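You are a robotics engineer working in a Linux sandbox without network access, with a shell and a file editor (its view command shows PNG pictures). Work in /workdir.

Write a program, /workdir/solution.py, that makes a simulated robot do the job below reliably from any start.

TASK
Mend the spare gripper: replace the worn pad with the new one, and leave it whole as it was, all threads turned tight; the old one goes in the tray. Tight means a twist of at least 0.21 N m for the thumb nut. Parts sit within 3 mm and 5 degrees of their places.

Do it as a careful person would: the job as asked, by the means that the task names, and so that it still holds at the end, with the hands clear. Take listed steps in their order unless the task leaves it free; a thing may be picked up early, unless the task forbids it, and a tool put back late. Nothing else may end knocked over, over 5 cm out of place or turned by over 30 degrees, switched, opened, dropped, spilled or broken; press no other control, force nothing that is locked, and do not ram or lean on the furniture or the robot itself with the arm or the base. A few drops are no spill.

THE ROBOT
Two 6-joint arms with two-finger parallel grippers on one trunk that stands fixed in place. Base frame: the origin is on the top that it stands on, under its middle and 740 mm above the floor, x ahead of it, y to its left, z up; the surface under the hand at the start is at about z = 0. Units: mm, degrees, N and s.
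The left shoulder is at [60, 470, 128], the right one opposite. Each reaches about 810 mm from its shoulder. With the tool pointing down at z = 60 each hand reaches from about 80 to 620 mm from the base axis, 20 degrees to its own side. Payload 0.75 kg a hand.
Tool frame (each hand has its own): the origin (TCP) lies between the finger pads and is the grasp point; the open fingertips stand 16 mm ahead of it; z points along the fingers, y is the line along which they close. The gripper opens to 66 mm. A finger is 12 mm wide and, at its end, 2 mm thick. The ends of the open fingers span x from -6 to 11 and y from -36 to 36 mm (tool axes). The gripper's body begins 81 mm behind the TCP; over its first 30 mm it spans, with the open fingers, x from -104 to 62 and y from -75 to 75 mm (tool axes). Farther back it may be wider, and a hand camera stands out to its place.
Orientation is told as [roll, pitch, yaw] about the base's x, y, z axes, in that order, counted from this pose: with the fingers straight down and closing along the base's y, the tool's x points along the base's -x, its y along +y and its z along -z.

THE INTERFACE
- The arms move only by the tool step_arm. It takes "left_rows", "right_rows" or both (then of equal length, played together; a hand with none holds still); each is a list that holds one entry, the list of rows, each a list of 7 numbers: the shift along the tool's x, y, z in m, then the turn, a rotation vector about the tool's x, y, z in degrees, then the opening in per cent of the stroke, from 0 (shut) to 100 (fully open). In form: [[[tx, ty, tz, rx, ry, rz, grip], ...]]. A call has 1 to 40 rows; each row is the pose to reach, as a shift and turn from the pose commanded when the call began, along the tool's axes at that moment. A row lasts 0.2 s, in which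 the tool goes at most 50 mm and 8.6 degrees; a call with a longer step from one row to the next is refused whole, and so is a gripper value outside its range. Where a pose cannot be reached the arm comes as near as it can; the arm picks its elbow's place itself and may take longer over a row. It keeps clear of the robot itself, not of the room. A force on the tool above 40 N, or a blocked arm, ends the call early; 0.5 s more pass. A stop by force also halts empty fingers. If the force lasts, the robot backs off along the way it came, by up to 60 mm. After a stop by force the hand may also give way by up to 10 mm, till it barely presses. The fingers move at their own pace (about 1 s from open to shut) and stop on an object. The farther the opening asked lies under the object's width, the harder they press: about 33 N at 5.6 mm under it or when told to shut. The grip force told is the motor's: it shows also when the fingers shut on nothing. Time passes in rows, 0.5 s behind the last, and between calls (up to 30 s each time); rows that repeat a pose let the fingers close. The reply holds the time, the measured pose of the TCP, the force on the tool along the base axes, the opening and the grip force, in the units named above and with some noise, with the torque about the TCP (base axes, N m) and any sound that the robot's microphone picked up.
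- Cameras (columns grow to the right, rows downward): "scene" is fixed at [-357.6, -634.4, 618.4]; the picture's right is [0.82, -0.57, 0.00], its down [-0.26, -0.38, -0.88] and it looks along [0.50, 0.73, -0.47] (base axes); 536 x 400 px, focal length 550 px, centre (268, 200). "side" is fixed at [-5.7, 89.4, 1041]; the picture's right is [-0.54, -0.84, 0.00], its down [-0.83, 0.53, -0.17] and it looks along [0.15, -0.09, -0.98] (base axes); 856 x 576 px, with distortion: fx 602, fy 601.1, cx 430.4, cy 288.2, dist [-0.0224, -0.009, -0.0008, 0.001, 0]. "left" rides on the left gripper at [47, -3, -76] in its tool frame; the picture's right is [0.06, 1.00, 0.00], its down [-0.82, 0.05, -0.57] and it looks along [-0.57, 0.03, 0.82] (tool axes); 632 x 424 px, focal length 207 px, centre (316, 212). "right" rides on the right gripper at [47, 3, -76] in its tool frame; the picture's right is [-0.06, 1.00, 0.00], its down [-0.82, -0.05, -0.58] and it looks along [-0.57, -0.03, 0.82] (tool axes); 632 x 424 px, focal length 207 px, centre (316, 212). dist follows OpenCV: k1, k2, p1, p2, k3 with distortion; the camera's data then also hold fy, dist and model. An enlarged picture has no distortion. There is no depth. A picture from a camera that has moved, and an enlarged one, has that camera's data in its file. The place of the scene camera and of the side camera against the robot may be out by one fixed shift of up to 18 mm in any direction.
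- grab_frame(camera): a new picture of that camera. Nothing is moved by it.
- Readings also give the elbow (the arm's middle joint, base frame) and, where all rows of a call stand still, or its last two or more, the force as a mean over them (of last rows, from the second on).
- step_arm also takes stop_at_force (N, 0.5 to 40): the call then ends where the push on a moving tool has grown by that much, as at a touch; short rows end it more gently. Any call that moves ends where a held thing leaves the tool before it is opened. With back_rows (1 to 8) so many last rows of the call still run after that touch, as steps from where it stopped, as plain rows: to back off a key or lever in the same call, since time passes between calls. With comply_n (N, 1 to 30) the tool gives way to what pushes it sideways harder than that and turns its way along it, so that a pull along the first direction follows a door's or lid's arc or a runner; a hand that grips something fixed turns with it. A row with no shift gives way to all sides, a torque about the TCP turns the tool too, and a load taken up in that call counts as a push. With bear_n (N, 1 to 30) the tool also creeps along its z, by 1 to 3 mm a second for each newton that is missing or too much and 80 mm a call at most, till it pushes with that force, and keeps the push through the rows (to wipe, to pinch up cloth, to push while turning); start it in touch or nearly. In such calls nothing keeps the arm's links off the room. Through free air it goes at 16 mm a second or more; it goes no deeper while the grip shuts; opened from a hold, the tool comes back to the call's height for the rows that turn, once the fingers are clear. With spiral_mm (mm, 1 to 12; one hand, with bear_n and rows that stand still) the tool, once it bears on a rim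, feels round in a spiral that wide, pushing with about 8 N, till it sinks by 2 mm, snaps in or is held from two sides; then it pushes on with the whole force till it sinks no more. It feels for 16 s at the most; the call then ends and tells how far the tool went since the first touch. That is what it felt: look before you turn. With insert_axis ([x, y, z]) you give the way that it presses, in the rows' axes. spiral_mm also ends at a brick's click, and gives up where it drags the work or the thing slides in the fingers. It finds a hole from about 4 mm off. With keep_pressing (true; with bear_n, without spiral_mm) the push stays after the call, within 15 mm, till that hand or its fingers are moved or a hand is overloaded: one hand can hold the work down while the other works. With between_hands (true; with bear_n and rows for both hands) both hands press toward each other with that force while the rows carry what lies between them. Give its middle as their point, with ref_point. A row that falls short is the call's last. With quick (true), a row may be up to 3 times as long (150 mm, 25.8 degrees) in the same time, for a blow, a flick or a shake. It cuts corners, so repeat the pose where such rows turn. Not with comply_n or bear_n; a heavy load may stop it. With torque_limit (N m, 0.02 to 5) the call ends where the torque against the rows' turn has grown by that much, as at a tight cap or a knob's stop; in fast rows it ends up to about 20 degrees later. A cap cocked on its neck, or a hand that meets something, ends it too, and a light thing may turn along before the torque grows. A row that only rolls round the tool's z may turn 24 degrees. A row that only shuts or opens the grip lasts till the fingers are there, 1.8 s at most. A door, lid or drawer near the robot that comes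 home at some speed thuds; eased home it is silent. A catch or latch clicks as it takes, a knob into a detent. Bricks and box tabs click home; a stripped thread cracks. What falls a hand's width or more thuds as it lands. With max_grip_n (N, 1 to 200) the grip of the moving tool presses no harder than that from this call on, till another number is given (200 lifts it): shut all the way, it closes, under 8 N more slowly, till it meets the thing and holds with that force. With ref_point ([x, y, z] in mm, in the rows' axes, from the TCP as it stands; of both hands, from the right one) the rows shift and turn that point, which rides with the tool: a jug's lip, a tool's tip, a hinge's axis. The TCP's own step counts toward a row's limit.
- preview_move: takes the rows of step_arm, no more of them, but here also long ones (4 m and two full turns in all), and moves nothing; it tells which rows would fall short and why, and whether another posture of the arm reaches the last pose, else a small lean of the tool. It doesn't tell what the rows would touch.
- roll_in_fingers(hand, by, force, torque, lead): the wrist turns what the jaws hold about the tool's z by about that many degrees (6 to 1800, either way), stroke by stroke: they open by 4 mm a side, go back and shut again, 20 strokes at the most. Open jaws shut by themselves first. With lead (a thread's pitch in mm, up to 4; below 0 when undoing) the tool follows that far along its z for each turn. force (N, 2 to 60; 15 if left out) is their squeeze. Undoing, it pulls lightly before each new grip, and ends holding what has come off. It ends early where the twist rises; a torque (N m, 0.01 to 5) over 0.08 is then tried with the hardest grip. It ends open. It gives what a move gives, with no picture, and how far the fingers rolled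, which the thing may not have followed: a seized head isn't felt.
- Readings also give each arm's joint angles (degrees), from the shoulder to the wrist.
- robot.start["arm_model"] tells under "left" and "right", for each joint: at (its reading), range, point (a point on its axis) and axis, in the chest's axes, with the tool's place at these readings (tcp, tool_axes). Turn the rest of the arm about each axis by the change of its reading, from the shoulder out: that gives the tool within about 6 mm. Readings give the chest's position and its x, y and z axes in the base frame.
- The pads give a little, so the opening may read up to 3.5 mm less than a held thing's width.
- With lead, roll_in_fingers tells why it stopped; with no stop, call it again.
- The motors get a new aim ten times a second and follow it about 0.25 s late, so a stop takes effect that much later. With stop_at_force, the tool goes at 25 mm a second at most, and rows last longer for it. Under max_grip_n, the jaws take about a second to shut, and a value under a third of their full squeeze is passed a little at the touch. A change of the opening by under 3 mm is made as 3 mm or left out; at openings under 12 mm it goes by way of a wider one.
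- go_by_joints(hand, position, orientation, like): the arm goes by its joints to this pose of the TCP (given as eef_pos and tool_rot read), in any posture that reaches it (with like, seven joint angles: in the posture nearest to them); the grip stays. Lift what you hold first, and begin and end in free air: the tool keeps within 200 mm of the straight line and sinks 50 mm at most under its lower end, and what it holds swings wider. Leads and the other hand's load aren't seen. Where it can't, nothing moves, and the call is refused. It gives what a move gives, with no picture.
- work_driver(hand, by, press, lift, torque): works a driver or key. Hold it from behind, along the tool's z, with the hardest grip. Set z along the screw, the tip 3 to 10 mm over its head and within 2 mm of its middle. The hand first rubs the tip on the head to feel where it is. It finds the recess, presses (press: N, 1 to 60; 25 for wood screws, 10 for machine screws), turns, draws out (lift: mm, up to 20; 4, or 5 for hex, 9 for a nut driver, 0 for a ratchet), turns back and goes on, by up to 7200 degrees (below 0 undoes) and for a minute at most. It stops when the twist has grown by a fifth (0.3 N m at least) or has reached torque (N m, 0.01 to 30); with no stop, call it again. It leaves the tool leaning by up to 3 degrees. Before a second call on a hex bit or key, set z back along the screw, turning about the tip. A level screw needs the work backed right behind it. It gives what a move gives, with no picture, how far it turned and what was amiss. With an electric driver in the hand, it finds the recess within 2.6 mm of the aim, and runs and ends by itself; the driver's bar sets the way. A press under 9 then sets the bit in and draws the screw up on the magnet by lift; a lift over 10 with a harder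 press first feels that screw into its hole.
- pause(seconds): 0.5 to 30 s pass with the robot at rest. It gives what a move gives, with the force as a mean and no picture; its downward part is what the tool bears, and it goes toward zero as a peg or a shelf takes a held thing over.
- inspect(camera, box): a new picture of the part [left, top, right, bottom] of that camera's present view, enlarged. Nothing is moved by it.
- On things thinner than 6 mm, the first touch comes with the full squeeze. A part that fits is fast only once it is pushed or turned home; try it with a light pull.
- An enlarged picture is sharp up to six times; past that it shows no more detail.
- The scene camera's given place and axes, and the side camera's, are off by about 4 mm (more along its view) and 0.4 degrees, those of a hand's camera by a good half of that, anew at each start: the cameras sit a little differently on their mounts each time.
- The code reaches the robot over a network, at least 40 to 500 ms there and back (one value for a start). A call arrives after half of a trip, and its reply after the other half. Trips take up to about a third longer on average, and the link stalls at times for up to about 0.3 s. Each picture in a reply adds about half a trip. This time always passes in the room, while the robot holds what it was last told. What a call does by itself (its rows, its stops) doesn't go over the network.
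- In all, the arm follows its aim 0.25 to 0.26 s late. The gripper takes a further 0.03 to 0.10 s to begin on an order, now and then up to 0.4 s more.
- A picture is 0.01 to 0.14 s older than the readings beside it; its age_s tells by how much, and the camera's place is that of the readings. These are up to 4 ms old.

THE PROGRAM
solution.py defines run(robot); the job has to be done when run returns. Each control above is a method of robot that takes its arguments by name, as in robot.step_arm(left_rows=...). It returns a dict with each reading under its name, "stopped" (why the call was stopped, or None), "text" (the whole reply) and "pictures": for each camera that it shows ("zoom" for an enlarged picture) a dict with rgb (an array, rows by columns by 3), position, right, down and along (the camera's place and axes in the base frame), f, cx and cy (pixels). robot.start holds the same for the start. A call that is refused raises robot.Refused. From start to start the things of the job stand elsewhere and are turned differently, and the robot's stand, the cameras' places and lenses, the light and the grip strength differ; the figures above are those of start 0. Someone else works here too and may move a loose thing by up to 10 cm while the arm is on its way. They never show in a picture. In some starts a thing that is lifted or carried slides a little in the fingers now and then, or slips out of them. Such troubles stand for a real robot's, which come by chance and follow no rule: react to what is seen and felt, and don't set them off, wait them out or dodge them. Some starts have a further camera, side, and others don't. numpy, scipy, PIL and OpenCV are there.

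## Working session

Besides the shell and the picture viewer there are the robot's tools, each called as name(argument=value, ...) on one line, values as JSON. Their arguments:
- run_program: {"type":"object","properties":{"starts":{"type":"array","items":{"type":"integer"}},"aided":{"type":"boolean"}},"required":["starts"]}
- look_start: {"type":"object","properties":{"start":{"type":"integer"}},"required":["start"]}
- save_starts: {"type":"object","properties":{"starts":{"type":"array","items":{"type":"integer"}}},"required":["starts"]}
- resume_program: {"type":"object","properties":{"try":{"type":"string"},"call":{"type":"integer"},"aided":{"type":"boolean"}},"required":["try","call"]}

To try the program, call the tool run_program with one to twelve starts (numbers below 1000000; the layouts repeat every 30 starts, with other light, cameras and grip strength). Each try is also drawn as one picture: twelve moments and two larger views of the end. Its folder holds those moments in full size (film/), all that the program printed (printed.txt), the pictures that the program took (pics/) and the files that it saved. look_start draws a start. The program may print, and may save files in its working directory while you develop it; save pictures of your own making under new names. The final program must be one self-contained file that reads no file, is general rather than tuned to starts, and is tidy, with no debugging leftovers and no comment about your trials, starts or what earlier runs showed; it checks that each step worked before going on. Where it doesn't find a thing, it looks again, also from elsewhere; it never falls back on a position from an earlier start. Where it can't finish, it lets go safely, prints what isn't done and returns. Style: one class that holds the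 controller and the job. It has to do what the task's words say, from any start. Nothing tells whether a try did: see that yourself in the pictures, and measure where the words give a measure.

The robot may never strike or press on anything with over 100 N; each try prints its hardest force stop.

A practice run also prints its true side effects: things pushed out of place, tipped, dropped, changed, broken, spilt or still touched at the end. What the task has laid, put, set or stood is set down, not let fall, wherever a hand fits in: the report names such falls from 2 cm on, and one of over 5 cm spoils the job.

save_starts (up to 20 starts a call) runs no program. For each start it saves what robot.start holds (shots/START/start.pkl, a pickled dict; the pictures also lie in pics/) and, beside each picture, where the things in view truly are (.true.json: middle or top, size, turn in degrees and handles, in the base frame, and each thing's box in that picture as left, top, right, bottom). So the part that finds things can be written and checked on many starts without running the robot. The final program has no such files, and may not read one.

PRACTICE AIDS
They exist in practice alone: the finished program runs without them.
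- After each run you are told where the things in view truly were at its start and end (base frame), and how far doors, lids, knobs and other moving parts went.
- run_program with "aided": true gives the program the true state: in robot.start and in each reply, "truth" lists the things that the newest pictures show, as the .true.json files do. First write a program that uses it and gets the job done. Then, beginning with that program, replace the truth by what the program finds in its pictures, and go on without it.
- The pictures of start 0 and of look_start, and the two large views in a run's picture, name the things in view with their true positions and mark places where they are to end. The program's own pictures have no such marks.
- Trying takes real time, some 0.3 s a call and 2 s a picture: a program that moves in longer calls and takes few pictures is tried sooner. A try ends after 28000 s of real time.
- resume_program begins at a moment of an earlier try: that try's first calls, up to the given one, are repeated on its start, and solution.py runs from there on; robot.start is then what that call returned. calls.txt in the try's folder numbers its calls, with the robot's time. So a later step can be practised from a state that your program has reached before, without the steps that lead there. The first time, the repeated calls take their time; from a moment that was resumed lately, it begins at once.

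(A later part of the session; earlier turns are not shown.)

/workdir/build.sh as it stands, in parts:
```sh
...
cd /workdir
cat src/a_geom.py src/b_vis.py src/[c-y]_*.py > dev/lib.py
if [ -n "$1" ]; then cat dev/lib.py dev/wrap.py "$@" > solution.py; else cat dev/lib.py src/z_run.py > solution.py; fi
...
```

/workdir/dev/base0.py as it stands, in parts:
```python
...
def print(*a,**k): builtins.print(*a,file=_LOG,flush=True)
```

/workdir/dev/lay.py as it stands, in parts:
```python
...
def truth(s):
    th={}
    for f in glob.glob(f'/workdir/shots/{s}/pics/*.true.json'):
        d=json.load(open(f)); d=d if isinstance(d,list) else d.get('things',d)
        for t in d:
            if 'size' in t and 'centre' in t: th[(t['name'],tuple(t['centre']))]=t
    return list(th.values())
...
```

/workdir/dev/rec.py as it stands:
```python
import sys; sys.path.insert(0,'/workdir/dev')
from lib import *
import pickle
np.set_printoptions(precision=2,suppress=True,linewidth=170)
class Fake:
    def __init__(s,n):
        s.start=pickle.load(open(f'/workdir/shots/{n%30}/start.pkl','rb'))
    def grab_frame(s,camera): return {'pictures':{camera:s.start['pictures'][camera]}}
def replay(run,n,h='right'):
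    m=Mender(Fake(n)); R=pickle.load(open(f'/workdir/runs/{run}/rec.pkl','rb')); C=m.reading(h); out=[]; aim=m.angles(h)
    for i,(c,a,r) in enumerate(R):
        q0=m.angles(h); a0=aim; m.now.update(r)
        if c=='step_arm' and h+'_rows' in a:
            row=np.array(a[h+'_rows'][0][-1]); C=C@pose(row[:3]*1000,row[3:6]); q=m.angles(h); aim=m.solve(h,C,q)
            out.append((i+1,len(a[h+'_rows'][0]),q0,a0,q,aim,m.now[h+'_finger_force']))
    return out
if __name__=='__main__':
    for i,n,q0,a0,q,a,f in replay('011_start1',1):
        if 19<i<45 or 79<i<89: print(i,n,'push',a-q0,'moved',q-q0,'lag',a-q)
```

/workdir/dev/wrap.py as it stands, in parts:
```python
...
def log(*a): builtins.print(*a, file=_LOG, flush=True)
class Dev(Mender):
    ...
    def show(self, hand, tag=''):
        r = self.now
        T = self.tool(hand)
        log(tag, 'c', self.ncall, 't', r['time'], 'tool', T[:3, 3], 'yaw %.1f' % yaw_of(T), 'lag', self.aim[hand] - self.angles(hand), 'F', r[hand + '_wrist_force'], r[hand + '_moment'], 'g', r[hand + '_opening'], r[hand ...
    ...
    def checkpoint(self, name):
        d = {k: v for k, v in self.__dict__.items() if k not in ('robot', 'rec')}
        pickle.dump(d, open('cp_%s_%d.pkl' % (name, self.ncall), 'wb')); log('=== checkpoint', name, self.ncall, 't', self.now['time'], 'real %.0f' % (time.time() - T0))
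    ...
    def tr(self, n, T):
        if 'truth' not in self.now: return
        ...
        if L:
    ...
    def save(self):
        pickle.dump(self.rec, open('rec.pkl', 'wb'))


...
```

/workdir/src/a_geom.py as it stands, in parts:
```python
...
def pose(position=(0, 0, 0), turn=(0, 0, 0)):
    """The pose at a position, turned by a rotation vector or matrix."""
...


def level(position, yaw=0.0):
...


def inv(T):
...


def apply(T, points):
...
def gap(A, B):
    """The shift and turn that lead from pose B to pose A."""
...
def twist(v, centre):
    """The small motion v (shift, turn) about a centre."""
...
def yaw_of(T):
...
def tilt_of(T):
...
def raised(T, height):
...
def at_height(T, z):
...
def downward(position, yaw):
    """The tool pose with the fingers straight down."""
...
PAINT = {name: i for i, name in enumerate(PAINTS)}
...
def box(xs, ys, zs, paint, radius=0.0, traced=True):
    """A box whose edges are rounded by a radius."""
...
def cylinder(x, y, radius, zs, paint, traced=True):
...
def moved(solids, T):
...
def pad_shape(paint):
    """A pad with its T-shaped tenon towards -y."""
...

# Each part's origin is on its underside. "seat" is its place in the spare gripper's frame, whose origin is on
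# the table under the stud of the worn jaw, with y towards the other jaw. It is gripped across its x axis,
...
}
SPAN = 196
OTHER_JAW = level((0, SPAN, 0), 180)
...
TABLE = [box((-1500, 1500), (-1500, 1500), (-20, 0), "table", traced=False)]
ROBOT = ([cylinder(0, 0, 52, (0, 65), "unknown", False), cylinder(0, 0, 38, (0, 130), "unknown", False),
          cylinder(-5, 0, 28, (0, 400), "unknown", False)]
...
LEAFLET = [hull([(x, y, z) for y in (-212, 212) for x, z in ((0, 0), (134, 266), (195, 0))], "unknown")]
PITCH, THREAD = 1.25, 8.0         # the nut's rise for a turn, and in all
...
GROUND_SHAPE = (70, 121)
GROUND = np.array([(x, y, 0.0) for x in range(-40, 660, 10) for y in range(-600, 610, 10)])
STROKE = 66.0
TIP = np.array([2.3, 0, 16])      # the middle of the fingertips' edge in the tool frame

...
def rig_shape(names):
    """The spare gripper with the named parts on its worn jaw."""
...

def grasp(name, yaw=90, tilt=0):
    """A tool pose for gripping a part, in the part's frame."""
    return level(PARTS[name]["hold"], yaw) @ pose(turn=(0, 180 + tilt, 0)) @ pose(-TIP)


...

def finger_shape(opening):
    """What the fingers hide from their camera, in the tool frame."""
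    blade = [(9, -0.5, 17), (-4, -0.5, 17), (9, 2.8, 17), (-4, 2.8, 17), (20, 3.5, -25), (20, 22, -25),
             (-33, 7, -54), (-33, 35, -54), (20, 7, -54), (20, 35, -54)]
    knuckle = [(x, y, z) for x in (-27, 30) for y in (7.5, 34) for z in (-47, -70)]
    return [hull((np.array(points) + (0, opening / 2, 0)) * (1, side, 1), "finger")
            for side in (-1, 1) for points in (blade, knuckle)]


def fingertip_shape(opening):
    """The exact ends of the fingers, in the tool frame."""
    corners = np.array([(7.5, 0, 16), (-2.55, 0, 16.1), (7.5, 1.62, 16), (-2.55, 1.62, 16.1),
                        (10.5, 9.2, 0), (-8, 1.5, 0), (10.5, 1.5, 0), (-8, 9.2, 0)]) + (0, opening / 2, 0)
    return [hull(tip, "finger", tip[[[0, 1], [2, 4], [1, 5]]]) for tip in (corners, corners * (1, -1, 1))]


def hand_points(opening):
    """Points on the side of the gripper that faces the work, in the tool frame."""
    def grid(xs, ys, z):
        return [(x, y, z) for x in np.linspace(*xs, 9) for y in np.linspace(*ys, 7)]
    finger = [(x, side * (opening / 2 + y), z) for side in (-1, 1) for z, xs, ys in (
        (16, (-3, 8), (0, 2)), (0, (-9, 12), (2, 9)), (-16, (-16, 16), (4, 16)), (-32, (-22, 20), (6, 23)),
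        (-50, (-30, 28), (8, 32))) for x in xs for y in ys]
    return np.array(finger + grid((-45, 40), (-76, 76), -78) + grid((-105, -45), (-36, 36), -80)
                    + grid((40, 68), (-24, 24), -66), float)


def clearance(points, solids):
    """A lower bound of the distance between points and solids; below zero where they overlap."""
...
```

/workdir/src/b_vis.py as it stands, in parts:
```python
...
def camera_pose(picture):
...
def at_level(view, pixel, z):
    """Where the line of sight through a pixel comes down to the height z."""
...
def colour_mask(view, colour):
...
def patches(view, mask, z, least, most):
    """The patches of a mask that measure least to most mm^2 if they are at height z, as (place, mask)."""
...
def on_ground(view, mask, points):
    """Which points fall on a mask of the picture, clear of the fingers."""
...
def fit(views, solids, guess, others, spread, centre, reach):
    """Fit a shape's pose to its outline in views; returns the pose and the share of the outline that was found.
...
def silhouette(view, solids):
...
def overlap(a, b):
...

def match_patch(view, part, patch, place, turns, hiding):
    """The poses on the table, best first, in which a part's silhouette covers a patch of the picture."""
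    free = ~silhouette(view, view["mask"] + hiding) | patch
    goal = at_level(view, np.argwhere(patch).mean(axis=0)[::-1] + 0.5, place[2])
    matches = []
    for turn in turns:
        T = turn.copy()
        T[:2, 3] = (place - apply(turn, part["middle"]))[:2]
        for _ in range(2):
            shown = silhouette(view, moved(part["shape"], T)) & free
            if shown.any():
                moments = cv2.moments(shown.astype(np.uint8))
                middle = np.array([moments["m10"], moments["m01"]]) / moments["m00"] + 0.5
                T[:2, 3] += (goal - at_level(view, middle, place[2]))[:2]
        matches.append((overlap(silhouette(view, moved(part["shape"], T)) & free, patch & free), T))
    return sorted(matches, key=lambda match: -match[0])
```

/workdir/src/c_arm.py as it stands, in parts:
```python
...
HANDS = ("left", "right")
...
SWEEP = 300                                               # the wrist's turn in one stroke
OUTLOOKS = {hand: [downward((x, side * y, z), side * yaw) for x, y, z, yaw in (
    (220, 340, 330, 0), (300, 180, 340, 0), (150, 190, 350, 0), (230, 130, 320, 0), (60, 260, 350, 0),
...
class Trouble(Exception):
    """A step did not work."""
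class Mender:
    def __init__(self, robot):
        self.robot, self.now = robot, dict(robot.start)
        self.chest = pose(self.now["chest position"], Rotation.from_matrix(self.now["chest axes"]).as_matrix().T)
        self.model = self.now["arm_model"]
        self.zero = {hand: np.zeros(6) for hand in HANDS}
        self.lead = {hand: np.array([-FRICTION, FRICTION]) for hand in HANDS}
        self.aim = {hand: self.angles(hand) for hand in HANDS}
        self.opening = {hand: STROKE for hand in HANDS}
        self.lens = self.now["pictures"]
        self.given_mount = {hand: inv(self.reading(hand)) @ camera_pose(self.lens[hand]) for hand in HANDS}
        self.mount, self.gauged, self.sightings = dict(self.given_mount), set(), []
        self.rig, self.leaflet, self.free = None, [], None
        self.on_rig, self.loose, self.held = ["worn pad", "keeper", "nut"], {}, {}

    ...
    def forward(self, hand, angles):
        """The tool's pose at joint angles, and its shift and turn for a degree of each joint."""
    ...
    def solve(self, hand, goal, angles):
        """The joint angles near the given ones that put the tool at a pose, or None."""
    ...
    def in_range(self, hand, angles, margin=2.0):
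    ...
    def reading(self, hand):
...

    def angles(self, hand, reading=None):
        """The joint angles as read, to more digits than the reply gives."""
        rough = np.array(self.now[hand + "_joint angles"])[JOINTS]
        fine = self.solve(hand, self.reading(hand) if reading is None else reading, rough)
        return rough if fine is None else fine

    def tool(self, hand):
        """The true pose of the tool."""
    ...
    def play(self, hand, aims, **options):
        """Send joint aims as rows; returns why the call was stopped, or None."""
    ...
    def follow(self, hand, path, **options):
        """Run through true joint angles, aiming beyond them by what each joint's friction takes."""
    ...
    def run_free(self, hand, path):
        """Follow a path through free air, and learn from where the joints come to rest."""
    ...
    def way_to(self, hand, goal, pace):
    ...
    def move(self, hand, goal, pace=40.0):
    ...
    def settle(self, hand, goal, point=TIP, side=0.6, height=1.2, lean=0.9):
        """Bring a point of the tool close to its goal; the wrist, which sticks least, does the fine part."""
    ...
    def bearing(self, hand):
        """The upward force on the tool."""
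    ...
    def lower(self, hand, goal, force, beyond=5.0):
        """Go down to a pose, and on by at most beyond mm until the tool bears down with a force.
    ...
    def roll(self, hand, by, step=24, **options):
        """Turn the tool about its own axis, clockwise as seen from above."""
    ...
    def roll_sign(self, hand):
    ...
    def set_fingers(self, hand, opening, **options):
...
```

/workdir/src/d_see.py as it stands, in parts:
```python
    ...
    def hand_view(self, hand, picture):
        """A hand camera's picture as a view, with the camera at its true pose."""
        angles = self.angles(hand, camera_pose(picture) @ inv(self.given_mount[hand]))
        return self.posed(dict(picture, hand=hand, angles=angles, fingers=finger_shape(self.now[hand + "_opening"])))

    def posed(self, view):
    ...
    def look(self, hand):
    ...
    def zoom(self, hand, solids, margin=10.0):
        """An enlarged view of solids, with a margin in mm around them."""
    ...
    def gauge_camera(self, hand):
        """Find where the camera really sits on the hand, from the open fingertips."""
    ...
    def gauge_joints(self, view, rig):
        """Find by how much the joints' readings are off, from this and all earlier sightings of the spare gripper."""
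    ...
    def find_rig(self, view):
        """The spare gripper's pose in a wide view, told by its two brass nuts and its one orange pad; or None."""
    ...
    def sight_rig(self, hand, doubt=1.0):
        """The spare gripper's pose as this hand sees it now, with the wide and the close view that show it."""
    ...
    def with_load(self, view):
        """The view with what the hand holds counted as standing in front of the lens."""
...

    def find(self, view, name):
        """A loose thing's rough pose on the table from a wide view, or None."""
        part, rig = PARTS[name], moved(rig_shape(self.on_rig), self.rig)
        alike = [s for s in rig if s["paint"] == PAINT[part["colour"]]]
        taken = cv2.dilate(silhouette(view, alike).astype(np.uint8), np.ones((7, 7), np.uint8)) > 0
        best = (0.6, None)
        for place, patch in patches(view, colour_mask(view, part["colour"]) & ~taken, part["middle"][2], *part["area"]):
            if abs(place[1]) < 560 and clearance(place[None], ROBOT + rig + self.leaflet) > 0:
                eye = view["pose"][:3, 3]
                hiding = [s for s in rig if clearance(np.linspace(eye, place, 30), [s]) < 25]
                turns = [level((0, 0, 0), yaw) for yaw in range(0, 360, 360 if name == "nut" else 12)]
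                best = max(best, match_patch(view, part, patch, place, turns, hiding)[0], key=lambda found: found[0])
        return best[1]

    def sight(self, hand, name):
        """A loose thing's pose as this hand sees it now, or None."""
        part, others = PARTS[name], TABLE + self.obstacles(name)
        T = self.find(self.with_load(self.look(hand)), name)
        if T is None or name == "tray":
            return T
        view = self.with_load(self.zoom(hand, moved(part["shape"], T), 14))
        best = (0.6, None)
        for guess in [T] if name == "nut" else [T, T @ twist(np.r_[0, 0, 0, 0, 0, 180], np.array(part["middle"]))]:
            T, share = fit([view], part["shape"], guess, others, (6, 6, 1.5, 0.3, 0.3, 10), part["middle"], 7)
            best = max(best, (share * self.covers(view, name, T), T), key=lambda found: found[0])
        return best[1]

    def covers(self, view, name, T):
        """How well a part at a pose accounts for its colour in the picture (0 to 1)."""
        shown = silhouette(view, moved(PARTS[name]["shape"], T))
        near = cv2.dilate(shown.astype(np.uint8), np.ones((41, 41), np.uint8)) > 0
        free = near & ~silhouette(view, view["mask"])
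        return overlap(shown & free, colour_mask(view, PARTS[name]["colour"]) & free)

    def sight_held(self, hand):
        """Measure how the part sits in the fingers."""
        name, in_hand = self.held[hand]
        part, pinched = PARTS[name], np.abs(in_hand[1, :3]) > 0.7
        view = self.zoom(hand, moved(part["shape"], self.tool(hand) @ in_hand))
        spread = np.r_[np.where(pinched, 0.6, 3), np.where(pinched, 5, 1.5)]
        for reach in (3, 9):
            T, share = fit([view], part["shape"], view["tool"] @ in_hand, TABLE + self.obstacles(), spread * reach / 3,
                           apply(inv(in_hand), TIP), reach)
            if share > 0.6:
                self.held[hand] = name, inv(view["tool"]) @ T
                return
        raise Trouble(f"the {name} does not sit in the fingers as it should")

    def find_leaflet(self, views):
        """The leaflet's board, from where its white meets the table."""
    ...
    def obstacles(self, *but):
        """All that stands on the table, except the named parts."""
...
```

View /tmp/m.png

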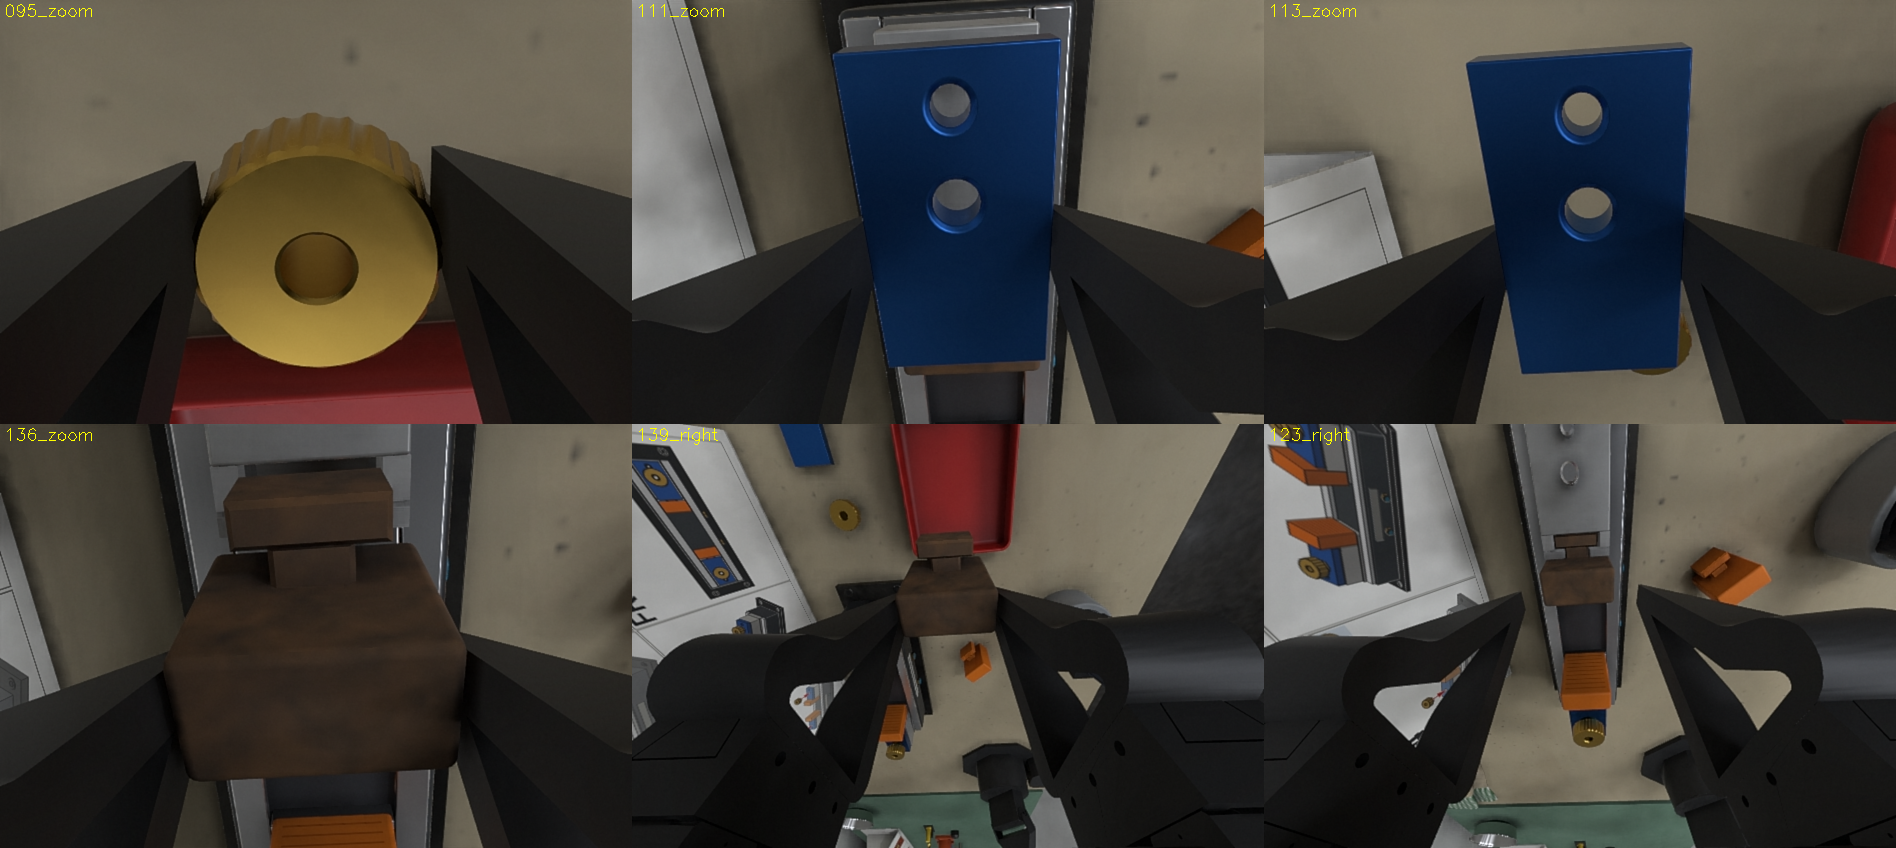

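```bash
cd /workdir && cp -r src dev/src_v1 && python - <<'E'
s=open('src/a_geom.py').read()
a=s.index("# Each part's origin"); b=s.index("SPAN = 196")
s=s[:a]+'''# A part's origin is on its underside. "seat" is its place in the spare gripper's frame, whose origin is on the table
# under the stud of the worn jaw, with y towards the other jaw. "entry" above the seat, its "nose" meets the jaw.
# It is gripped at "grip" with the tool at one of "yaws" and the fingertips "bite" beyond that (tool axes).
# "rests" are the turns in which it can lie on the table; "area" bounds its silhouette (mm^2).
PAD = {"size": (40, 20, 52), "middle": (0, -2, 25), "area": (450, 3800),
       "seat": (0, 50, 62), "entry": 26, "nose": (0, -19, 0), "grip": (0, 0, 37), "bite": (0, 0, 5),
       "yaws": (90, -90, 0, 180),
       "rests": [(0, 0, 0), (-90, 0, 0), (90, 0, 0), (115, 0, 0), (0, 90, 0), (0, -90, 0), (180, 0, 0)]}
PARTS = {
    "worn pad": dict(PAD, shape=pad_shape("brown"), colour="brown"),
    "new pad": dict(PAD, shape=pad_shape("orange"), colour="orange"),
    "keeper": {"shape": [box((-18, 18), (-26, 38), (0, 10), "blue")], "colour": "blue",
               "size": (36, 64, 10), "middle": (0, 6, 5), "area": (400, 3500),
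               "seat": (0, 0, 88), "entry": 20, "nose": (0, 0, 0), "grip": (0, 6, 5), "bite": (0, 0, 1.5),
               "yaws": (90, -90), "rests": [(0, 0, 0)]},
    "nut": {"shape": [cylinder(0, 0, 14.9, (6.5, 18), "brass"), cylinder(0, 0, 8, (0, 6.5), "brass", False)],
            "colour": "brass", "size": (30, 30, 18), "middle": (0, 0, 12), "area": (300, 1300),
            "seat": (0, 0, 98), "entry": 10, "nose": (0, 0, 0), "grip": (0, 0, 12), "bite": (2.8, 0, 4),
            "yaws": range(-180, 180, 30), "rests": [(0, 0, 0), (43, 0, 0), (90, 0, 0), (180, 0, 0)]},
    "tray": {"shape": [box((-65, 65), (-55, 55), (0, 30), "red", 5.0)], "colour": "red",
             "middle": (0, 0, 15), "area": (4000, 24000), "rests": [(0, 0, 0)]},
}
KEEPER_HOLES = [cylinder(0, 0, 4.5, (0, 10), "unknown", False), cylinder(0, -17, 3.5, (0, 10), "unknown", False)]
'''+s[b:]
s=s.replace("TIP = np.array([2.3, 0, 16]) ","TIP = np.array([3.1, 0, 16]) ")
a=s.index("def grasp("); b=s.index("def finger_shape")
s=s[:a]+'''def resting(name, turn, spot=(0, 0, 0), yaw=0.0):
    """The pose of a part that lies on a spot in one of its rests."""
    part, T = PARTS[name], level((0, 0, 0), yaw) @ pose(turn=turn)
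    lowest = min(apply(T, s["corners"])[:, 2].min() for s in part["shape"])
    return pose(np.subtract(spot, (*apply(T, part["middle"])[:2], lowest))) @ T


def grasp(name, yaw=90, tilt=0):
    """A tool pose for gripping a part, in the part's frame."""
    return level(PARTS[name]["grip"], yaw) @ pose(turn=(0, 180 + tilt, 0)) @ pose(PARTS[name]["bite"] - TIP)


def finger_gap(name, hold):
    """How wide a part is between the fingers in a grasp."""
    return PARTS[name]["size"][np.abs(hold[:3, 1]).argmax()]


'''+s[b:]
s=s.replace('''    corners = np.array([(7.5, 0, 16), (-2.55, 0, 16.1), (7.5, 1.62, 16), (-2.55, 1.62, 16.1),
                        (10.5, 9.2, 0), (-8, 1.5, 0), (10.5, 1.5, 0), (-8, 9.2, 0)])''','''    corners = np.array([(8.3, 0, 16), (-1.75, 0, 16.1), (8.3, 1.62, 16), (-1.75, 1.62, 16.1),
                        (11.3, 9.2, 0), (-7.2, 1.5, 0), (11.3, 1.5, 0), (-7.2, 9.2, 0)])''')
s=s.replace("blade = [(9, -0.5, 17), (-4, -0.5, 17), (9, 2.8, 17), (-4, 2.8, 17), (20, 3.5, -25), (20, 22, -25),","blade = [(10, -0.5, 17), (-3, -0.5, 17), (10, 2.8, 17), (-3, 2.8, 17), (21, 3.5, -25), (21, 22, -25),")
s=s.replace('''        (16, (-3, 8), (0, 2)), (0, (-9, 12), (2, 9)), (-16, (-16, 16), (4, 16)), (-32, (-22, 20), (6, 23)),
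        (-50, (-30, 28), (8, 32))) for x in xs for y in ys]''','''        (16, (-2, 8.5), (0, 2)), (8, (-5, 10), (1, 6)), (0, (-8, 12), (2, 9)), (-16, (-15, 17), (4, 16)),
        (-32, (-22, 21), (6, 23)), (-50, (-30, 28), (8, 32))) for x in xs for y in ys]''')
open('src/a_geom.py','w').write(s)

s=open('src/c_arm.py').read()
s=s.replace('''        self.given_mount = {hand: inv(self.reading(hand)) @ camera_pose(self.lens[hand]) for hand in HANDS}
        self.mount, self.gauged, self.sightings = dict(self.given_mount), set(), []
''','''        self.mount = {hand: inv(self.reading(hand)) @ camera_pose(self.lens[hand]) for hand in HANDS}
        self.gauged, self.sightings = set(), []
''')
s=s.replace("def angles(self, hand, reading=None):","def angles(self, hand):").replace("self.reading(hand) if reading is None else reading","self.reading(hand)")
open('src/c_arm.py','w').write(s)
s=open('src/d_see.py').read()
s=s.replace('''        angles = self.angles(hand, camera_pose(picture) @ inv(self.given_mount[hand]))
        return self.posed(dict(picture, hand=hand, angles=angles, fingers=finger_shape(self.now[hand + "_opening"])))
''','''        fingers = finger_shape(self.now[hand + "_opening"])
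        return self.posed(dict(picture, hand=hand, angles=self.angles(hand), fingers=fingers))
''')
a=s.index("    def find(self"); b=s.index("    def covers(")
s=s[:a]+'''    def find(self, view, name):
        """The likeliest rough poses of a loose thing from a wide view, best first."""
        part, rig = PARTS[name], moved(rig_shape(self.on_rig), self.rig)
        alike = [s for s in rig if s["paint"] == PAINT[part["colour"]]]
        taken = cv2.dilate(silhouette(view, alike).astype(np.uint8), np.ones((7, 7), np.uint8)) > 0
        found = []
        for place, patch in patches(view, colour_mask(view, part["colour"]) & ~taken, part["middle"][2], *part["area"]):
            if abs(place[1]) < 560 and clearance(place[None], ROBOT + rig + self.leaflet) > 0:
                hiding = [s for s in rig if clearance(np.linspace(view["pose"][:3, 3], place, 30), [s]) < 25]
                for rest in part["rests"]:
                    turns = [resting(name, rest, yaw=yaw) for yaw in range(0, 360, 15)]
                    matches = match_patch(view, part, patch, turns, hiding)
                    opposite = next(m for m in matches if np.linalg.norm(gap(m[1], matches[0][1])[3:]) > 100)
                    found += [(score - 0.04 * any(rest), T) for score, T in (matches[0], opposite)]
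        return [T for score, T in sorted(found, key=lambda match: -match[0]) if score > 0.6][:6]

    def sight(self, hand, name):
        """A loose thing's pose as this hand sees it now, or None."""
        part, others = PARTS[name], TABLE + self.obstacles(name)
        guesses = self.find(self.with_load(self.look(hand)), name)
        if not guesses:
            return None
        view, best = self.with_load(self.zoom(hand, moved(part["shape"], guesses[0]), 14)), (0.5, None)
        for guess in guesses:
            stand = level(apply(guess, part["middle"]))
            T, share = fit([view], moved(part["shape"], inv(stand) @ guess), stand, others,
                           (6, 6, 1.5, 0.3, 0.3, 10), (0, 0, 0), 7)
            on_table = np.exp(-((T[2, 3] - stand[2, 3]) / 7) ** 2)
            T = self.right_way(view, name, T @ inv(stand) @ guess)
            best = max(best, (share * on_table * self.covers(view, name, T), T), key=lambda found: found[0])
        return best[1]

    def right_way(self, view, name, T):
        """The pose, or for the keeper the one turned end for end if its holes say so."""
        if name != "keeper":
            return T
        through = ~colour_mask(view, "blue") & ~silhouette(view, view["mask"])
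        return max((T, T @ twist(np.r_[0, 0, 0, 0, 0, 180], np.array(PARTS[name]["middle"]))),
                   key=lambda T: (silhouette(view, moved(KEEPER_HOLES, T)) & through).sum())

'''+s[b:]
s=s.replace("                self.held[hand] = name, inv(view[\"tool\"]) @ T\n","                self.held[hand] = name, inv(view[\"tool\"]) @ self.right_way(view, name, T)\n")
open('src/d_see.py','w').write(s)

s=open('src/b_vis.py').read()
a=s.index("def match_patch")
s=s[:a]+'''def match_patch(view, part, patch, turns, hiding):
    """The poses, best first, in which a part's silhouette covers a patch of the picture; one for each turn."""
    free = ~silhouette(view, view["mask"] + hiding) | patch
    left, top, width, height = cv2.boundingRect(patch.astype(np.uint8))
    rim = max(width, height) // 2 + 5
    window = np.s_[max(top - rim, 0):top + height + rim, max(left - rim, 0):left + width + rim]
    view = dict(view, rgb=view["rgb"][window], cx=view["cx"] - window[1].start, cy=view["cy"] - window[0].start)
    free, patch, matches = free[window], patch[window], []

    def middle(mask, z):
        moments = cv2.moments(mask.astype(np.uint8))
        return at_level(view, np.array([moments["m10"], moments["m01"]]) / moments["m00"] + 0.5, z)

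    for T in turns:
        place = apply(T, part["middle"])
        goal = middle(patch, place[2])
        for _ in range(3):
            T = pose(goal - place) @ T
            shown = silhouette(view, [dict(corners=apply(T, s["corners"])) for s in part["shape"]]) & free
            place = middle(shown, place[2]) if shown.any() else goal
        matches.append((overlap(shown, patch), T))
    return sorted(matches, key=lambda match: -match[0])
'''
open('src/b_vis.py','w').write(s)
E
cat > src/e_plan.py <<'E'

    # ------------------------------------------------------------ planning

    def shoulder(self, hand):
        return apply(self.chest, self.model[hand]["point"][1])

    def outward(self, hand, T):
        """The level direction from the shoulder to a pose."""
        way = (T[:3, 3] - self.shoulder(hand)) * (1, 1, 0)
        return way / np.linalg.norm(way)

    def reaches(self, hand, goal):
        """Whether the arm gets the tool to a pose with some joint range to spare, and past the trunk."""
        wrist = goal @ pose((0, 0, -200))
        if clearance(np.linspace(self.shoulder(hand), wrist[:3, 3], 30) * (1, 1, 0) + (0, 0, 300), ROBOT[2:3]) < 55:
            return False
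        way = self.outward(hand, wrist)
        angles = np.array([np.degrees(np.arctan2(way[1], way[0])) * self.model[hand]["axis"][0][2], 10, 90, 0, 80, 0])
        T, J = self.forward(hand, angles)
        angles[5] = (yaw_of(goal) - yaw_of(T)) * np.sign(J[5, 5])
        angles = self.solve(hand, goal, angles)
        if angles is None:
            return False
        angles[5] = (angles[5] + 180) % 360 - 180
        return angles[2] > 20 and self.in_range(hand, angles, 4.0)

    def aloft(self, hand, T, height):
        """The pose straight above T at a height, leaning outward as far as the arm's reach asks; or None."""
        T = at_height(T, max(height, T[2, 3]))
        axis = np.cross(self.outward(hand, T), (0, 0, 1))
        poses = (twist(np.r_[0, 0, 0, axis * lean], apply(T, TIP)) @ T for lean in range(0, 41, 5))
        return next((T for T in poses if self.reaches(hand, T)), None)

    def bulk(self, hand):
        """Points on the hand and on what it holds, in the tool frame."""
        points = hand_points(max(self.now[hand + "_opening"], self.opening[hand]))
        if hand in self.held:
            name, in_hand = self.held[hand]
            points = np.vstack([points, *(s["samples"][::8] for s in moved(PARTS[name]["shape"], in_hand))])
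        return points

    def travel(self, hand, goal):
        """Go to a pose by a way that keeps clear of everything known, with the other hand out of the way."""
        other = HANDS[hand == "left"]
        if goal is not OUTLOOKS[hand][0] and np.linalg.norm(gap(OUTLOOKS[other][0], self.tool(other))[:3]) > 60:
            self.go_home(other)
        angles, here = self.angles(hand) + self.zero[hand], self.tool(hand)
        points, solids = self.bulk(hand), [LOW_THINGS] + (ROBOT if self.rig is None else self.obstacles())
        margins = [min(15, *(clearance(apply(T, points), [s]) - 3 for T in (here, goal))) for s in solids]
        routes = [[goal]]
        for height, detour in itertools.product((130, 190, 230, 290, 340), (False, True)):
            up, over = self.aloft(hand, here, height), self.aloft(hand, goal, height)
            front = pose((210, (here[1, 3] + goal[1, 3]) / 2, height), goal[:3, :3])
            routes.append([up, self.aloft(hand, front, height), over, goal] if detour else [up, over, goal])
        for route in routes:
            path = [angles]
            for stop in route:
                leg = None if stop is None else self.path(hand, path[-1], stop, 40)
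                if leg is None:
                    break
                swept = np.vstack([apply(self.forward(hand, q)[0], points) for q in (*leg, *(leg[1:] + leg[:-1]) / 2)])
                if any(clearance(swept, [s]) < margin for s, margin in zip(solids, margins)):
                    break
                path += list(leg[1:]) if np.abs(leg[-1] - leg[0]).max() > 0.05 else []
            else:
                return self.run_free(hand, np.array(path)) if len(path) > 1 else None
        raise Trouble(f"the {hand} hand has no clear way to {goal[:3, 3].round()}")

    def room(self, hand, name, T, hold, least, solids):
        """The room in mm between solids and the open hand as it grips a part at T; 0 if it has less than least."""
        goal, points = T @ hold, hand_points(finger_gap(name, hold) + 16)
        if goal[2, 2] > -0.6 or np.linalg.norm(goal[:3, 3] - self.shoulder(hand)) > 780:
            return 0
        if (apply(goal, points)[:, 2] < np.where(points[:, 2] < -20, 12, 1.5)).any():
            return 0
        room = clearance(apply(goal, points), solids)
        return room if room > least and all(self.reaches(hand, raised(goal, z)) for z in (0, 40)) else 0

    def holds(self, name, T):
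        """The grasps of a part at T that have the fingers level with each other, as (awkwardness, grasp)."""
        found = []
        for yaw, tilt in itertools.product(PARTS[name]["yaws"], range(-180, 180, 15)):
            hold = grasp(name, yaw, tilt)
            goal, points = T @ hold, hand_points(finger_gap(name, hold) + 16)
            lean = 180 - tilt_of(goal)
            if abs(goal[2, 1]) < 0.3 and lean < 53:
                lowest = apply(goal, points[points[:, 2] > 0])[:, 2].min()
                hold = inv(T) @ raised(goal, np.clip(3 - lowest, 0, 4))
                if clearance(apply(hold, points), PARTS[name]["shape"]) > 1.5:
                    found.append((0.2 * lean + 0.2 * (40 - finger_gap(name, hold)) + 0.5 * (yaw != 90), hold))
        return found

    def grips(self, name, T, least=4):
        """The ways to pick up a part at T, best first, as (hand, grasp)."""
        found, solids = [], self.obstacles(name)
        for hand, (awkward, hold) in itertools.product(HANDS, self.holds(name, T)):
            room = self.room(hand, name, T, hold, least, solids)
            if room:
                away = np.linalg.norm(gap(T @ hold @ pose((0, 0, -STANDOFF)), self.tool(hand)))
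                found.append((min(room, 14) - awkward + 3 * (away < 25) - away / 500, hand, hold))
        return [(hand, hold) for _, hand, hold in sorted(found, key=lambda grip: -grip[0])]

    def suits(self, hand, name, hold):
        """Whether a part can be put where it belongs with this hand and grasp."""
        if name == "worn pad":
            return self.tray_place(hand, hold) is not None
        if 180 - tilt_of(hold) > (6 if name == "nut" else 48):
            return False
        seat = self.rig @ pose(PARTS[name]["seat"])
        if name == "nut":
            return hand == "right"
        return self.room(hand, name, seat, hold, 1.5, self.obstacles(name)) > 0

    def tray_place(self, hand, hold):
        """The worn pad's pose in the middle of the tray, with the fingers opening along its length; or None."""
        tray, solids = self.loose["tray"], self.obstacles("tray", "worn pad")
        for rest in sorted(PAD["rests"], key=lambda rest: (pose(turn=rest) @ hold)[2, 2]):
            for yaw in (90, -90, 0, 180):
                yaw += yaw_of(tray) - yaw_of(pose(turn=rest) @ hold)
                T = resting("worn pad", rest, tray[:3, 3] + (0, 0, 4), yaw)
                if self.room(hand, "worn pad", T, hold, 8, solids):
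                    return T
        return None

    def spots(self, name, radius):
        """Places on the table that were seen to be bare all round."""
        disc = cv2.getStructuringElement(cv2.MORPH_ELLIPSE, (2 * (radius // 10) + 1,) * 2)
        bare = cv2.erode(self.free.reshape(GROUND_SHAPE).astype(np.uint8), disc, borderValue=0).ravel() > 0
        solids = self.obstacles(name)
        return [p for p in GROUND[bare & (GROUND[:, 0] % 20 == 0) & (GROUND[:, 1] % 20 == 0)]
                if clearance(p[None] + (0, 0, 5), solids) > radius]

    def placing(self, hand, name, hold, rest):
        """Where this grasp can set a part down in a rest so that it can be fitted from there; or None."""
        if (pose(turn=rest) @ hold)[2, 2] > -0.6:
            return None
        solids, wish = self.obstacles(name), apply(self.rig, (-110, -90, 0))
        wanted = sorted(self.holds(name, pose((0, 0, 50))), key=lambda found: found[0])
        wanted = [g for _, g in wanted if name != "worn pad" and self.suits("right", name, g)][:6]
        for radius, least in ((50, 25), (40, 12), (30, 5)):
            spots = [p for p in self.spots(name, radius) if np.linalg.norm(p - self.shoulder(hand)) < 660]
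            for spot in sorted(spots, key=lambda p: np.linalg.norm(p - wish))[:60]:
                for yaw in (90, 0, -90, 180, 45, -45, 135, -135):
                    T = resting(name, rest, spot, yaw - yaw_of(pose(turn=rest) @ hold))
                    if self.room(hand, name, T, hold, least, solids) and (any(rest) or not wanted or any(
                            self.room("right", name, T, g, least, solids) for g in wanted)):
                        return T
        return None

    def next_grip(self, name):
        """The hand and grasp to pick a loose part up with, and where to set it down if they do not suit its place."""
        T = self.loose[name]
        grips = self.grips(name, T) or self.grips(name, T, 1)
        for hand, hold in grips:
            if self.suits(hand, name, hold):
                return hand, hold, None
        rests = [rest for rest in PARTS[name]["rests"] if not any(rest) or np.linalg.norm(rest) < tilt_of(T) - 30]
        for rest, (hand, hold) in itertools.product(rests, grips):
            place = self.placing(hand, name, hold, rest)
            if place is not None:
                return hand, hold, place
        raise Trouble(f"the {name} lies where neither hand can take it")
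E
python - <<'E'
s=open('/workdir/src/a_geom.py').read()
s=s.replace('''ROBOT = (''','''LOW_THINGS = box((-1500, 1500), (-1500, 1500), (-20, 45), "unknown", traced=False)
ROBOT = (''')
open('/workdir/src/a_geom.py','w').write(s)
s=open('/workdir/src/c_arm.py').read()
s=s.replace('''OUTLOOKS = {''','''STANDOFF = 48                                             # from how far the hand looks before it grips
OUTLOOKS = {''')
open('/workdir/src/c_arm.py','w').write(s)
E
cat > src/f_job.py <<'E'

    # ------------------------------------------------------------ handling

    def take(self, hand, name, T, hold, lift):
        """From above it, grip the part that was just seen at T, and lift it."""
        goal, width = T @ hold, finger_gap(name, hold)
        above = (inv(goal) @ self.tool(hand))[2, 3]
        self.opening[hand] = width + 16
        self.move(hand, goal @ pose((0, 0, above + 2)), 10)
        if self.follow(hand, self.way_to(hand, goal, 5), stop_at_force=15)[0]:
            raise Trouble(f"the fingers met something on their way to the {name}")
        self.settle(hand, goal, side=0.9)
        self.grip(hand, name, inv(self.tool(hand)) @ T)
        self.lift(hand, lift)
        self.sight_held(hand)

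    def grip(self, hand, name, in_hand):
        width = finger_gap(name, inv(in_hand))
        if not width - 4.5 < self.set_fingers(hand, 0) < width + 2:
            self.set_fingers(hand, width + 16)
            raise Trouble(f"the fingers did not close on the {name}")
        in_hand[1, 3] -= apply(in_hand, PARTS[name]["grip"])[1]
        self.held[hand] = name, in_hand
        self.loose.pop(name, None)
        self.on_rig = [other for other in self.on_rig if other != name]

    def lift(self, hand, height):
        T = self.tool(hand)
        above = self.aloft(hand, T, T[2, 3] + height)
        self.move(hand, raised(T, height) if above is None else above, 6)

    def release(self, hand):
        name, in_hand = self.held.pop(hand)
        self.set_fingers(hand, finger_gap(name, inv(in_hand)) + 14)

    def set_down(self, hand, T):
        """From above it, set the held part down at a pose."""
        name = self.held[hand][0]
        self.sight_held(hand)
        goal = T @ inv(self.held[hand][1])
        self.move(hand, raised(goal, 7), 12)
        self.lower(hand, raised(goal, 1), 3.5, 9)
        self.loose[name] = at_height(self.tool(hand) @ self.held[hand][1], T[2, 3])
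        self.release(hand)
        self.lift(hand, 50)

    def hover(self, hand, T, height):
        """Carry the held part to above a pose."""
        goal = T @ inv(self.held[hand][1])
        above = self.aloft(hand, goal, goal[2, 3] + height)
        self.travel(hand, raised(goal, height) if above is None else above)

    def park(self, hand, T=None):
        """Set the held part down on the table."""
        name, in_hand = self.held[hand]
        T = self.placing(hand, name, inv(in_hand), (0, 0, 0)) if T is None else T
        if T is None:
            raise Trouble(f"there is no room on the table for the {name}")
        self.hover(hand, T, 65)
        self.set_down(hand, T)

    def fetch(self, name):
        """Get a loose part into a hand, in a grasp that suits its place; returns the hand."""
        for _ in range(10):
            if name not in self.loose:
                self.search(name)
            hand, hold, _ = self.next_grip(name)
            self.opening[hand] = STROKE
            self.travel(hand, self.loose[name] @ hold @ pose((0, 0, -STANDOFF)))
            T = self.sight(hand, name)
            if T is None:
                del self.loose[name]
                continue
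            self.loose[name] = T
            chosen, hold, place = self.next_grip(name)
            if chosen == hand and np.linalg.norm(gap(T @ hold @ pose((0, 0, -STANDOFF)), self.tool(hand))) < 25:
                self.take(hand, name, T, hold, 40)
                if place is None:
                    return hand
                self.park(hand, place)
        raise Trouble(f"the {name} could not be picked up")

    def search(self, name):
        for outlook in range(len(OUTLOOKS["right"])):
            for hand in ("right", "left"):
                if hand not in self.held:
                    self.travel(hand, OUTLOOKS[hand][outlook])
                    if self.note(name, [self.look(hand)]):
                        return
        raise Trouble(f"the {name} was not found")

    # ------------------------------------------------------------ the job

    def survey(self):
        """Look the table over, and gauge the cameras and arms on the way."""
        views = []
        for hand in HANDS:
            self.move(hand, raised(self.tool(hand), max(0, 290 - self.tool(hand)[2, 3])))
            self.go_home(hand)
        for hand in ("right", "left"):
            for k, outlook in enumerate(OUTLOOKS[hand]):
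                sighted = any(sighting[0] == hand for sighting in self.sightings)
                if k > 2 and sighted and hand in self.gauged:
                    break
                self.travel(hand, outlook)
                if hand not in self.gauged:
                    self.gauge_camera(hand)
                views.append(self.look(hand))
                rig = self.find_rig(views[-1]) if hand in self.gauged else None
                if rig is not None:
                    self.gauge_joints(views[-1], rig)
        if len({sighting[0] for sighting in self.sightings}) < 2:
            raise Trouble("the spare gripper was not found")
        views = [self.posed(view) for view in views]
        self.leaflet = self.find_leaflet(views)
        self.free = np.any([on_ground(view, colour_mask(view, "table"), GROUND) for view in views], axis=0)
        for name in ("tray", "new pad"):
            self.note(name, views)

    def note(self, name, views):
        """Remember a thing's place from the view that shows it from nearest."""
        found = [(np.linalg.norm(view["pose"][:3, 3] - T[:3, 3]), T) for view in views
                 for T in self.find(view, name)[:1]]
        if found:
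            self.loose[name] = min(found, key=lambda sighting: sighting[0])[1]
        return bool(found)

    def go_home(self, hand):
        self.travel(hand, OUTLOOKS[hand][0])

    def visit_rig(self, hand, place):
        """Bring the tool to a pose in the spare gripper's frame and sight that from there."""
        self.travel(hand, self.rig @ place)
        rig, views = self.sight_rig(hand)
        self.gauge_joints(views[-1], rig)
        return self.posed(views[-1])["tool"] @ inv(views[-1]["tool"]) @ rig

    def undo_nut(self, hand):
        hold = pose(PARTS["nut"]["seat"]) @ grasp("nut")
        self.opening[hand] = 44
        self.visit_rig(hand, downward((-20, 20, 200), 50))
        rig = self.visit_rig(hand, raised(hold, 25))
        self.move(hand, rig @ hold, 5)
        for stroke in range(14):
            self.wind_back(hand, 1)
            rise = min(stroke * SWEEP / 360 * PITCH, THREAD)
            self.settle(hand, rig @ downward((0, 0, hold[2, 3] + rise), yaw_of(inv(rig) @ self.tool(hand))), side=1.5)
            if not 26 < self.set_fingers(hand, 0) < 32:
                raise Trouble("the fingers did not close on the nut")
            in_hand = inv(self.tool(hand)) @ rig @ pose((0, 0, PARTS["nut"]["seat"][2] + rise))
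            self.roll(hand, -SWEEP)
            if rise > THREAD - 3 and self.comes_free(hand):
                self.grip(hand, "nut", in_hand)
                self.lift(hand, 30)
                return
            self.set_fingers(hand, 42)
        raise Trouble("the nut does not come off")

    def wind_back(self, hand, way):
        """Roll the open hand to where a full stroke begins."""
        self.roll(hand, way * SWEEP / 2 - self.aim[hand][5] * self.roll_sign(hand))

    def comes_free(self, hand):
        """Pull lightly on what is gripped, and tell whether it follows."""
        aim, T = self.aim[hand], self.tool(hand)
        self.follow(hand, self.way_to(hand, raised(T, 4), 4))
        if self.bearing(hand) > -5 and self.tool(hand)[2, 3] > T[2, 3] + 1:
            return True
        self.play(hand, [aim])
        return False

    def take_off(self, hand, name):
        seat, hold = pose(PARTS[name]["seat"]), grasp(name)
        self.opening[hand] = finger_gap(name, hold) + 16
        rig = self.visit_rig(hand, at_height(seat @ hold, 146))
        self.take(hand, name, rig @ seat, hold, 40)

    def discard(self, hand):
        hold = inv(self.held[hand][1])
        self.hover(hand, self.tray_place(hand, hold), 130)
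        self.loose["tray"] = self.sight(hand, "tray")
        T = self.tray_place(hand, hold)
        self.hover(hand, T, 60)
        self.set_down(hand, T)

    def line_up(self, hand):
        """Bring the held part just above its place on the jaw; returns the tool's pose with the part at its seat."""
        name, in_hand = self.held[hand]
        part, seat = PARTS[name], pose(PARTS[name]["seat"])
        rig = self.visit_rig(hand, raised(seat, part["entry"] + 12) @ inv(in_hand))
        self.sight_held(hand)
        in_hand = self.held[hand][1]
        goal = rig @ seat @ inv(in_hand)
        self.move(hand, raised(goal, part["entry"] + 3), 4)
        self.settle(hand, raised(goal, part["entry"] + 3), apply(in_hand, part["nose"]), side=0.45)
        return goal
E
cat > dev/t6.py <<'E'
def run(robot):
    m = Dev(robot); h = 'right'
    try:
        m.survey(); m.checkpoint('survey')
        log(m.gauged, {k: v[:3, 3] for k, v in m.mount.items()}); [m.tr(n, T) for n, T in m.loose.items()]; log(m.leaflet[0]['corners'][[0, 3]], list(m.loose))
        m.undo_nut(h); m.checkpoint('undone')
        m.park(h); m.checkpoint('nutdown')
        m.take_off(h, 'keeper'); m.park(h); m.checkpoint('keeperdown')
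        m.take_off(h, 'worn pad'); m.discard(h); m.checkpoint('discarded')
        for name in ('new pad', 'keeper'):
            h = m.fetch(name); m.checkpoint('got')
            goal = m.line_up(h); m.checkpoint('lined'); m.show(h)
            e = PARTS[name]['entry']
            for z in (e - 3, e / 2, 1):
                a = m.lower(h, raised(goal, z), 8, 0 if z > 1 else 6); m.show(h)
            if a > 2: return
            m.release(h); m.on_rig.append(name); m.lift(h, 35); m.checkpoint('fitted')
        h = m.fetch('nut'); m.checkpoint('gotnut')
    finally: m.save()
E
./build.sh dev/t6.py
cat > dev/p1.py <<'E'
from rec import *
from lay import truth
import time
def world(s):
    m=Mender(Fake(s)); T=truth(s); n=min([t for t in T if t['name']=='thumb nut'],key=lambda t:t['centre'][1])['centre']
    m.rig=level((n[0],n[1],0))
    for t in T:
        if t['name']=='new pad': m.loose['new pad']=level(t['centre'][:2]+[0],t['yaw']+90)@pose((0,6.5,0))
        if t['name']=='tray': m.loose['tray']=level(t['centre'][:2]+[0],t['yaw'])
        if t['name']=='leaflet': m.leaflet=moved(LEAFLET,level(t['centre'][:2]+[0],(t['yaw']+90)%180-90)@pose((-100,0,0)))
    m.loose.setdefault('tray',level((150,-330,0)))
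    m.free=(GROUND[:,0]>20)&(GROUND[:,0]<560)&(abs(GROUND[:,1])<420)
    return m
if __name__=='__main__':
  for s in range(30):
    m=world(s); t=time.time(); o=[]
    for name in('nut','keeper'):
        m.on_rig.remove(name); T=m.placing('right',name,grasp(name),(0,0,0)); m.loose[name]=T; o.append(T[:2,3])
    m.on_rig=[]; print(s,m.rig[:2,3],m.loose['new pad'][:2,3],'park',*o,'tray',m.tray_place('right',grasp('worn pad')) is not None,end=' ')
    for k in range(3):
        try: h,hold,pl=m.next_grip('new pad')
        except Trouble as e: print(e,end=''); break
        print('|',h,'yaw %.0f tilt %.0f room %.0f'%(yaw_of(hold),180-tilt_of(hold),m.room(h,'new pad',m.loose['new pad'],hold,0,m.obstacles('new pad'))),'' if pl is None else pl[:2,3],end=' ')
        if pl is None: break
        m.loose['new pad']=pl
    print('%.1fs'%(time.time()-t))
E
cd dev; python -c "
from lay import *
print([t for t in truth(0) if t['name'] in('leaflet','tray')])"; python p1.py
```

```text
1263 solution.py
[{'name': 'leaflet', 'centre': [465.0, 77.0, 133.0], 'size': [420.0, 193.0, 265.0], 'yaw': -91.0, 'tilt': 0, 'foot_top_z': [0.0, 265.0], 'box': [64, 149, 385, 387]}, {'name': 'tray', 'centre': [264.0, -232.0, 15.0], 'size': [130.0, 110.0, 30.0], 'yaw': -67.0, 'tilt': 0, 'foot_top_z': [0.0, 30.0], 'box': [0, 32, 52, 121]}]
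0 [220. -28.] [65.85 80.69] park [ 100. -120.] [ 100. -206.] tray True | left yaw 90 tilt 30 room 14 [100. 142.] | left yaw -90 tilt 0 room 28  1.5s
1 [ 270. -128.] [160.19  43.91] park [ 160. -220.] [ 120. -166.] tray True | right yaw 90 tilt 15 room 30  0.7s
2 [270. -28.] [130.48  56.68] park [140. -60.] [ 266. -180.] tray True | right yaw 90 tilt 0 room 19 [140.  22.] | right yaw 90 tilt 0 room 26 [140.  22.] | right yaw 90 tilt 0 room 26 [140.  22.] 1.9s
3 [ 270. -128.] [171.57 151.25] park [ 140. -200.] [ 100. -266.] tray True | left yaw 90 tilt 0 room 23 [ 158. -100.] | right yaw 90 tilt 0 room 27 [ 158. -120.] | right yaw 90 tilt 0 room 27 [ 158. -120.] 2.4s
4 [ 270. -128.] [197.45 224.46] park [ 140. -140.] [ 300. -274.] tray True | left yaw 180 tilt 30 room 67  0.9s
5 [ 270. -178.] [288.82 129.26] park [ 140. -260.] [ 140. -186.] tray True | left yaw 90 tilt 0 room 19 [158. -80.] | left yaw 90 tilt 0 room 29 [158. -80.] | left yaw 90 tilt 0 room 29 [158. -80.] 2.2s
6 [170. -78.] [165.23 246.5 ] park [ 180. -220.] [ 195.76 -295.76] tray True | left yaw 90 tilt 15 room 19  0.8s
7 [ 220. -128.] [148.79 207.95] park [ 100. -220.] [ 106. -140.] tray True | left yaw 90 tilt 0 room 39 [ 78.59 178.59] | right yaw -0 tilt 45 room 26  1.9s
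8 [170. -78.] [ 16.79 314.55] park [  80. -200.] [ 180. -214.] tray True | left yaw 90 tilt 0 room 12 [320. 182.] | left yaw 180 tilt 0 room 30  3.8s
9 [ 270. -128.] [143.6  -64.87] park [ 140. -200.] [  74. -240.] tray True | left yaw -90 tilt 0 room 20 [ 160. -102.] | right yaw 90 tilt 15 room 26  1.6s
10 [220. -78.] [124.45 184.48] park [ 180. -280.] [ 254. -220.] tray True | left yaw 180 tilt 30 room 37  0.9s
11 [320. -78.] [121.05 187.09] park [ 200. -160.] [ 160. -226.] tray True | left yaw 90 tilt 0 room 72  0.8s
12 [270. -28.] [134.43  51.65] park [ 160. -120.] [  94. -160.] tray True | left yaw -90 tilt 15 room 21  0.7s
13 [270. -28.] [111.35  60.57] park [ 140. -120.] [140. -46.] tray True | right yaw 90 tilt 0 room 22 [ 100. -178.] | right yaw 180 tilt 30 room 34  1.3sTraceback (most recent call last):
  File "/workdir/dev/p1.py", line 18, in <module>
    m.on_rig.remove(name); T=m.placing('right',name,grasp(name),(0,0,0)); m.loose[name]=T; o.append(T[:2,3])
                                                                                                    ~^^^^^^
TypeError: 'NoneType' object is not subscriptable
```

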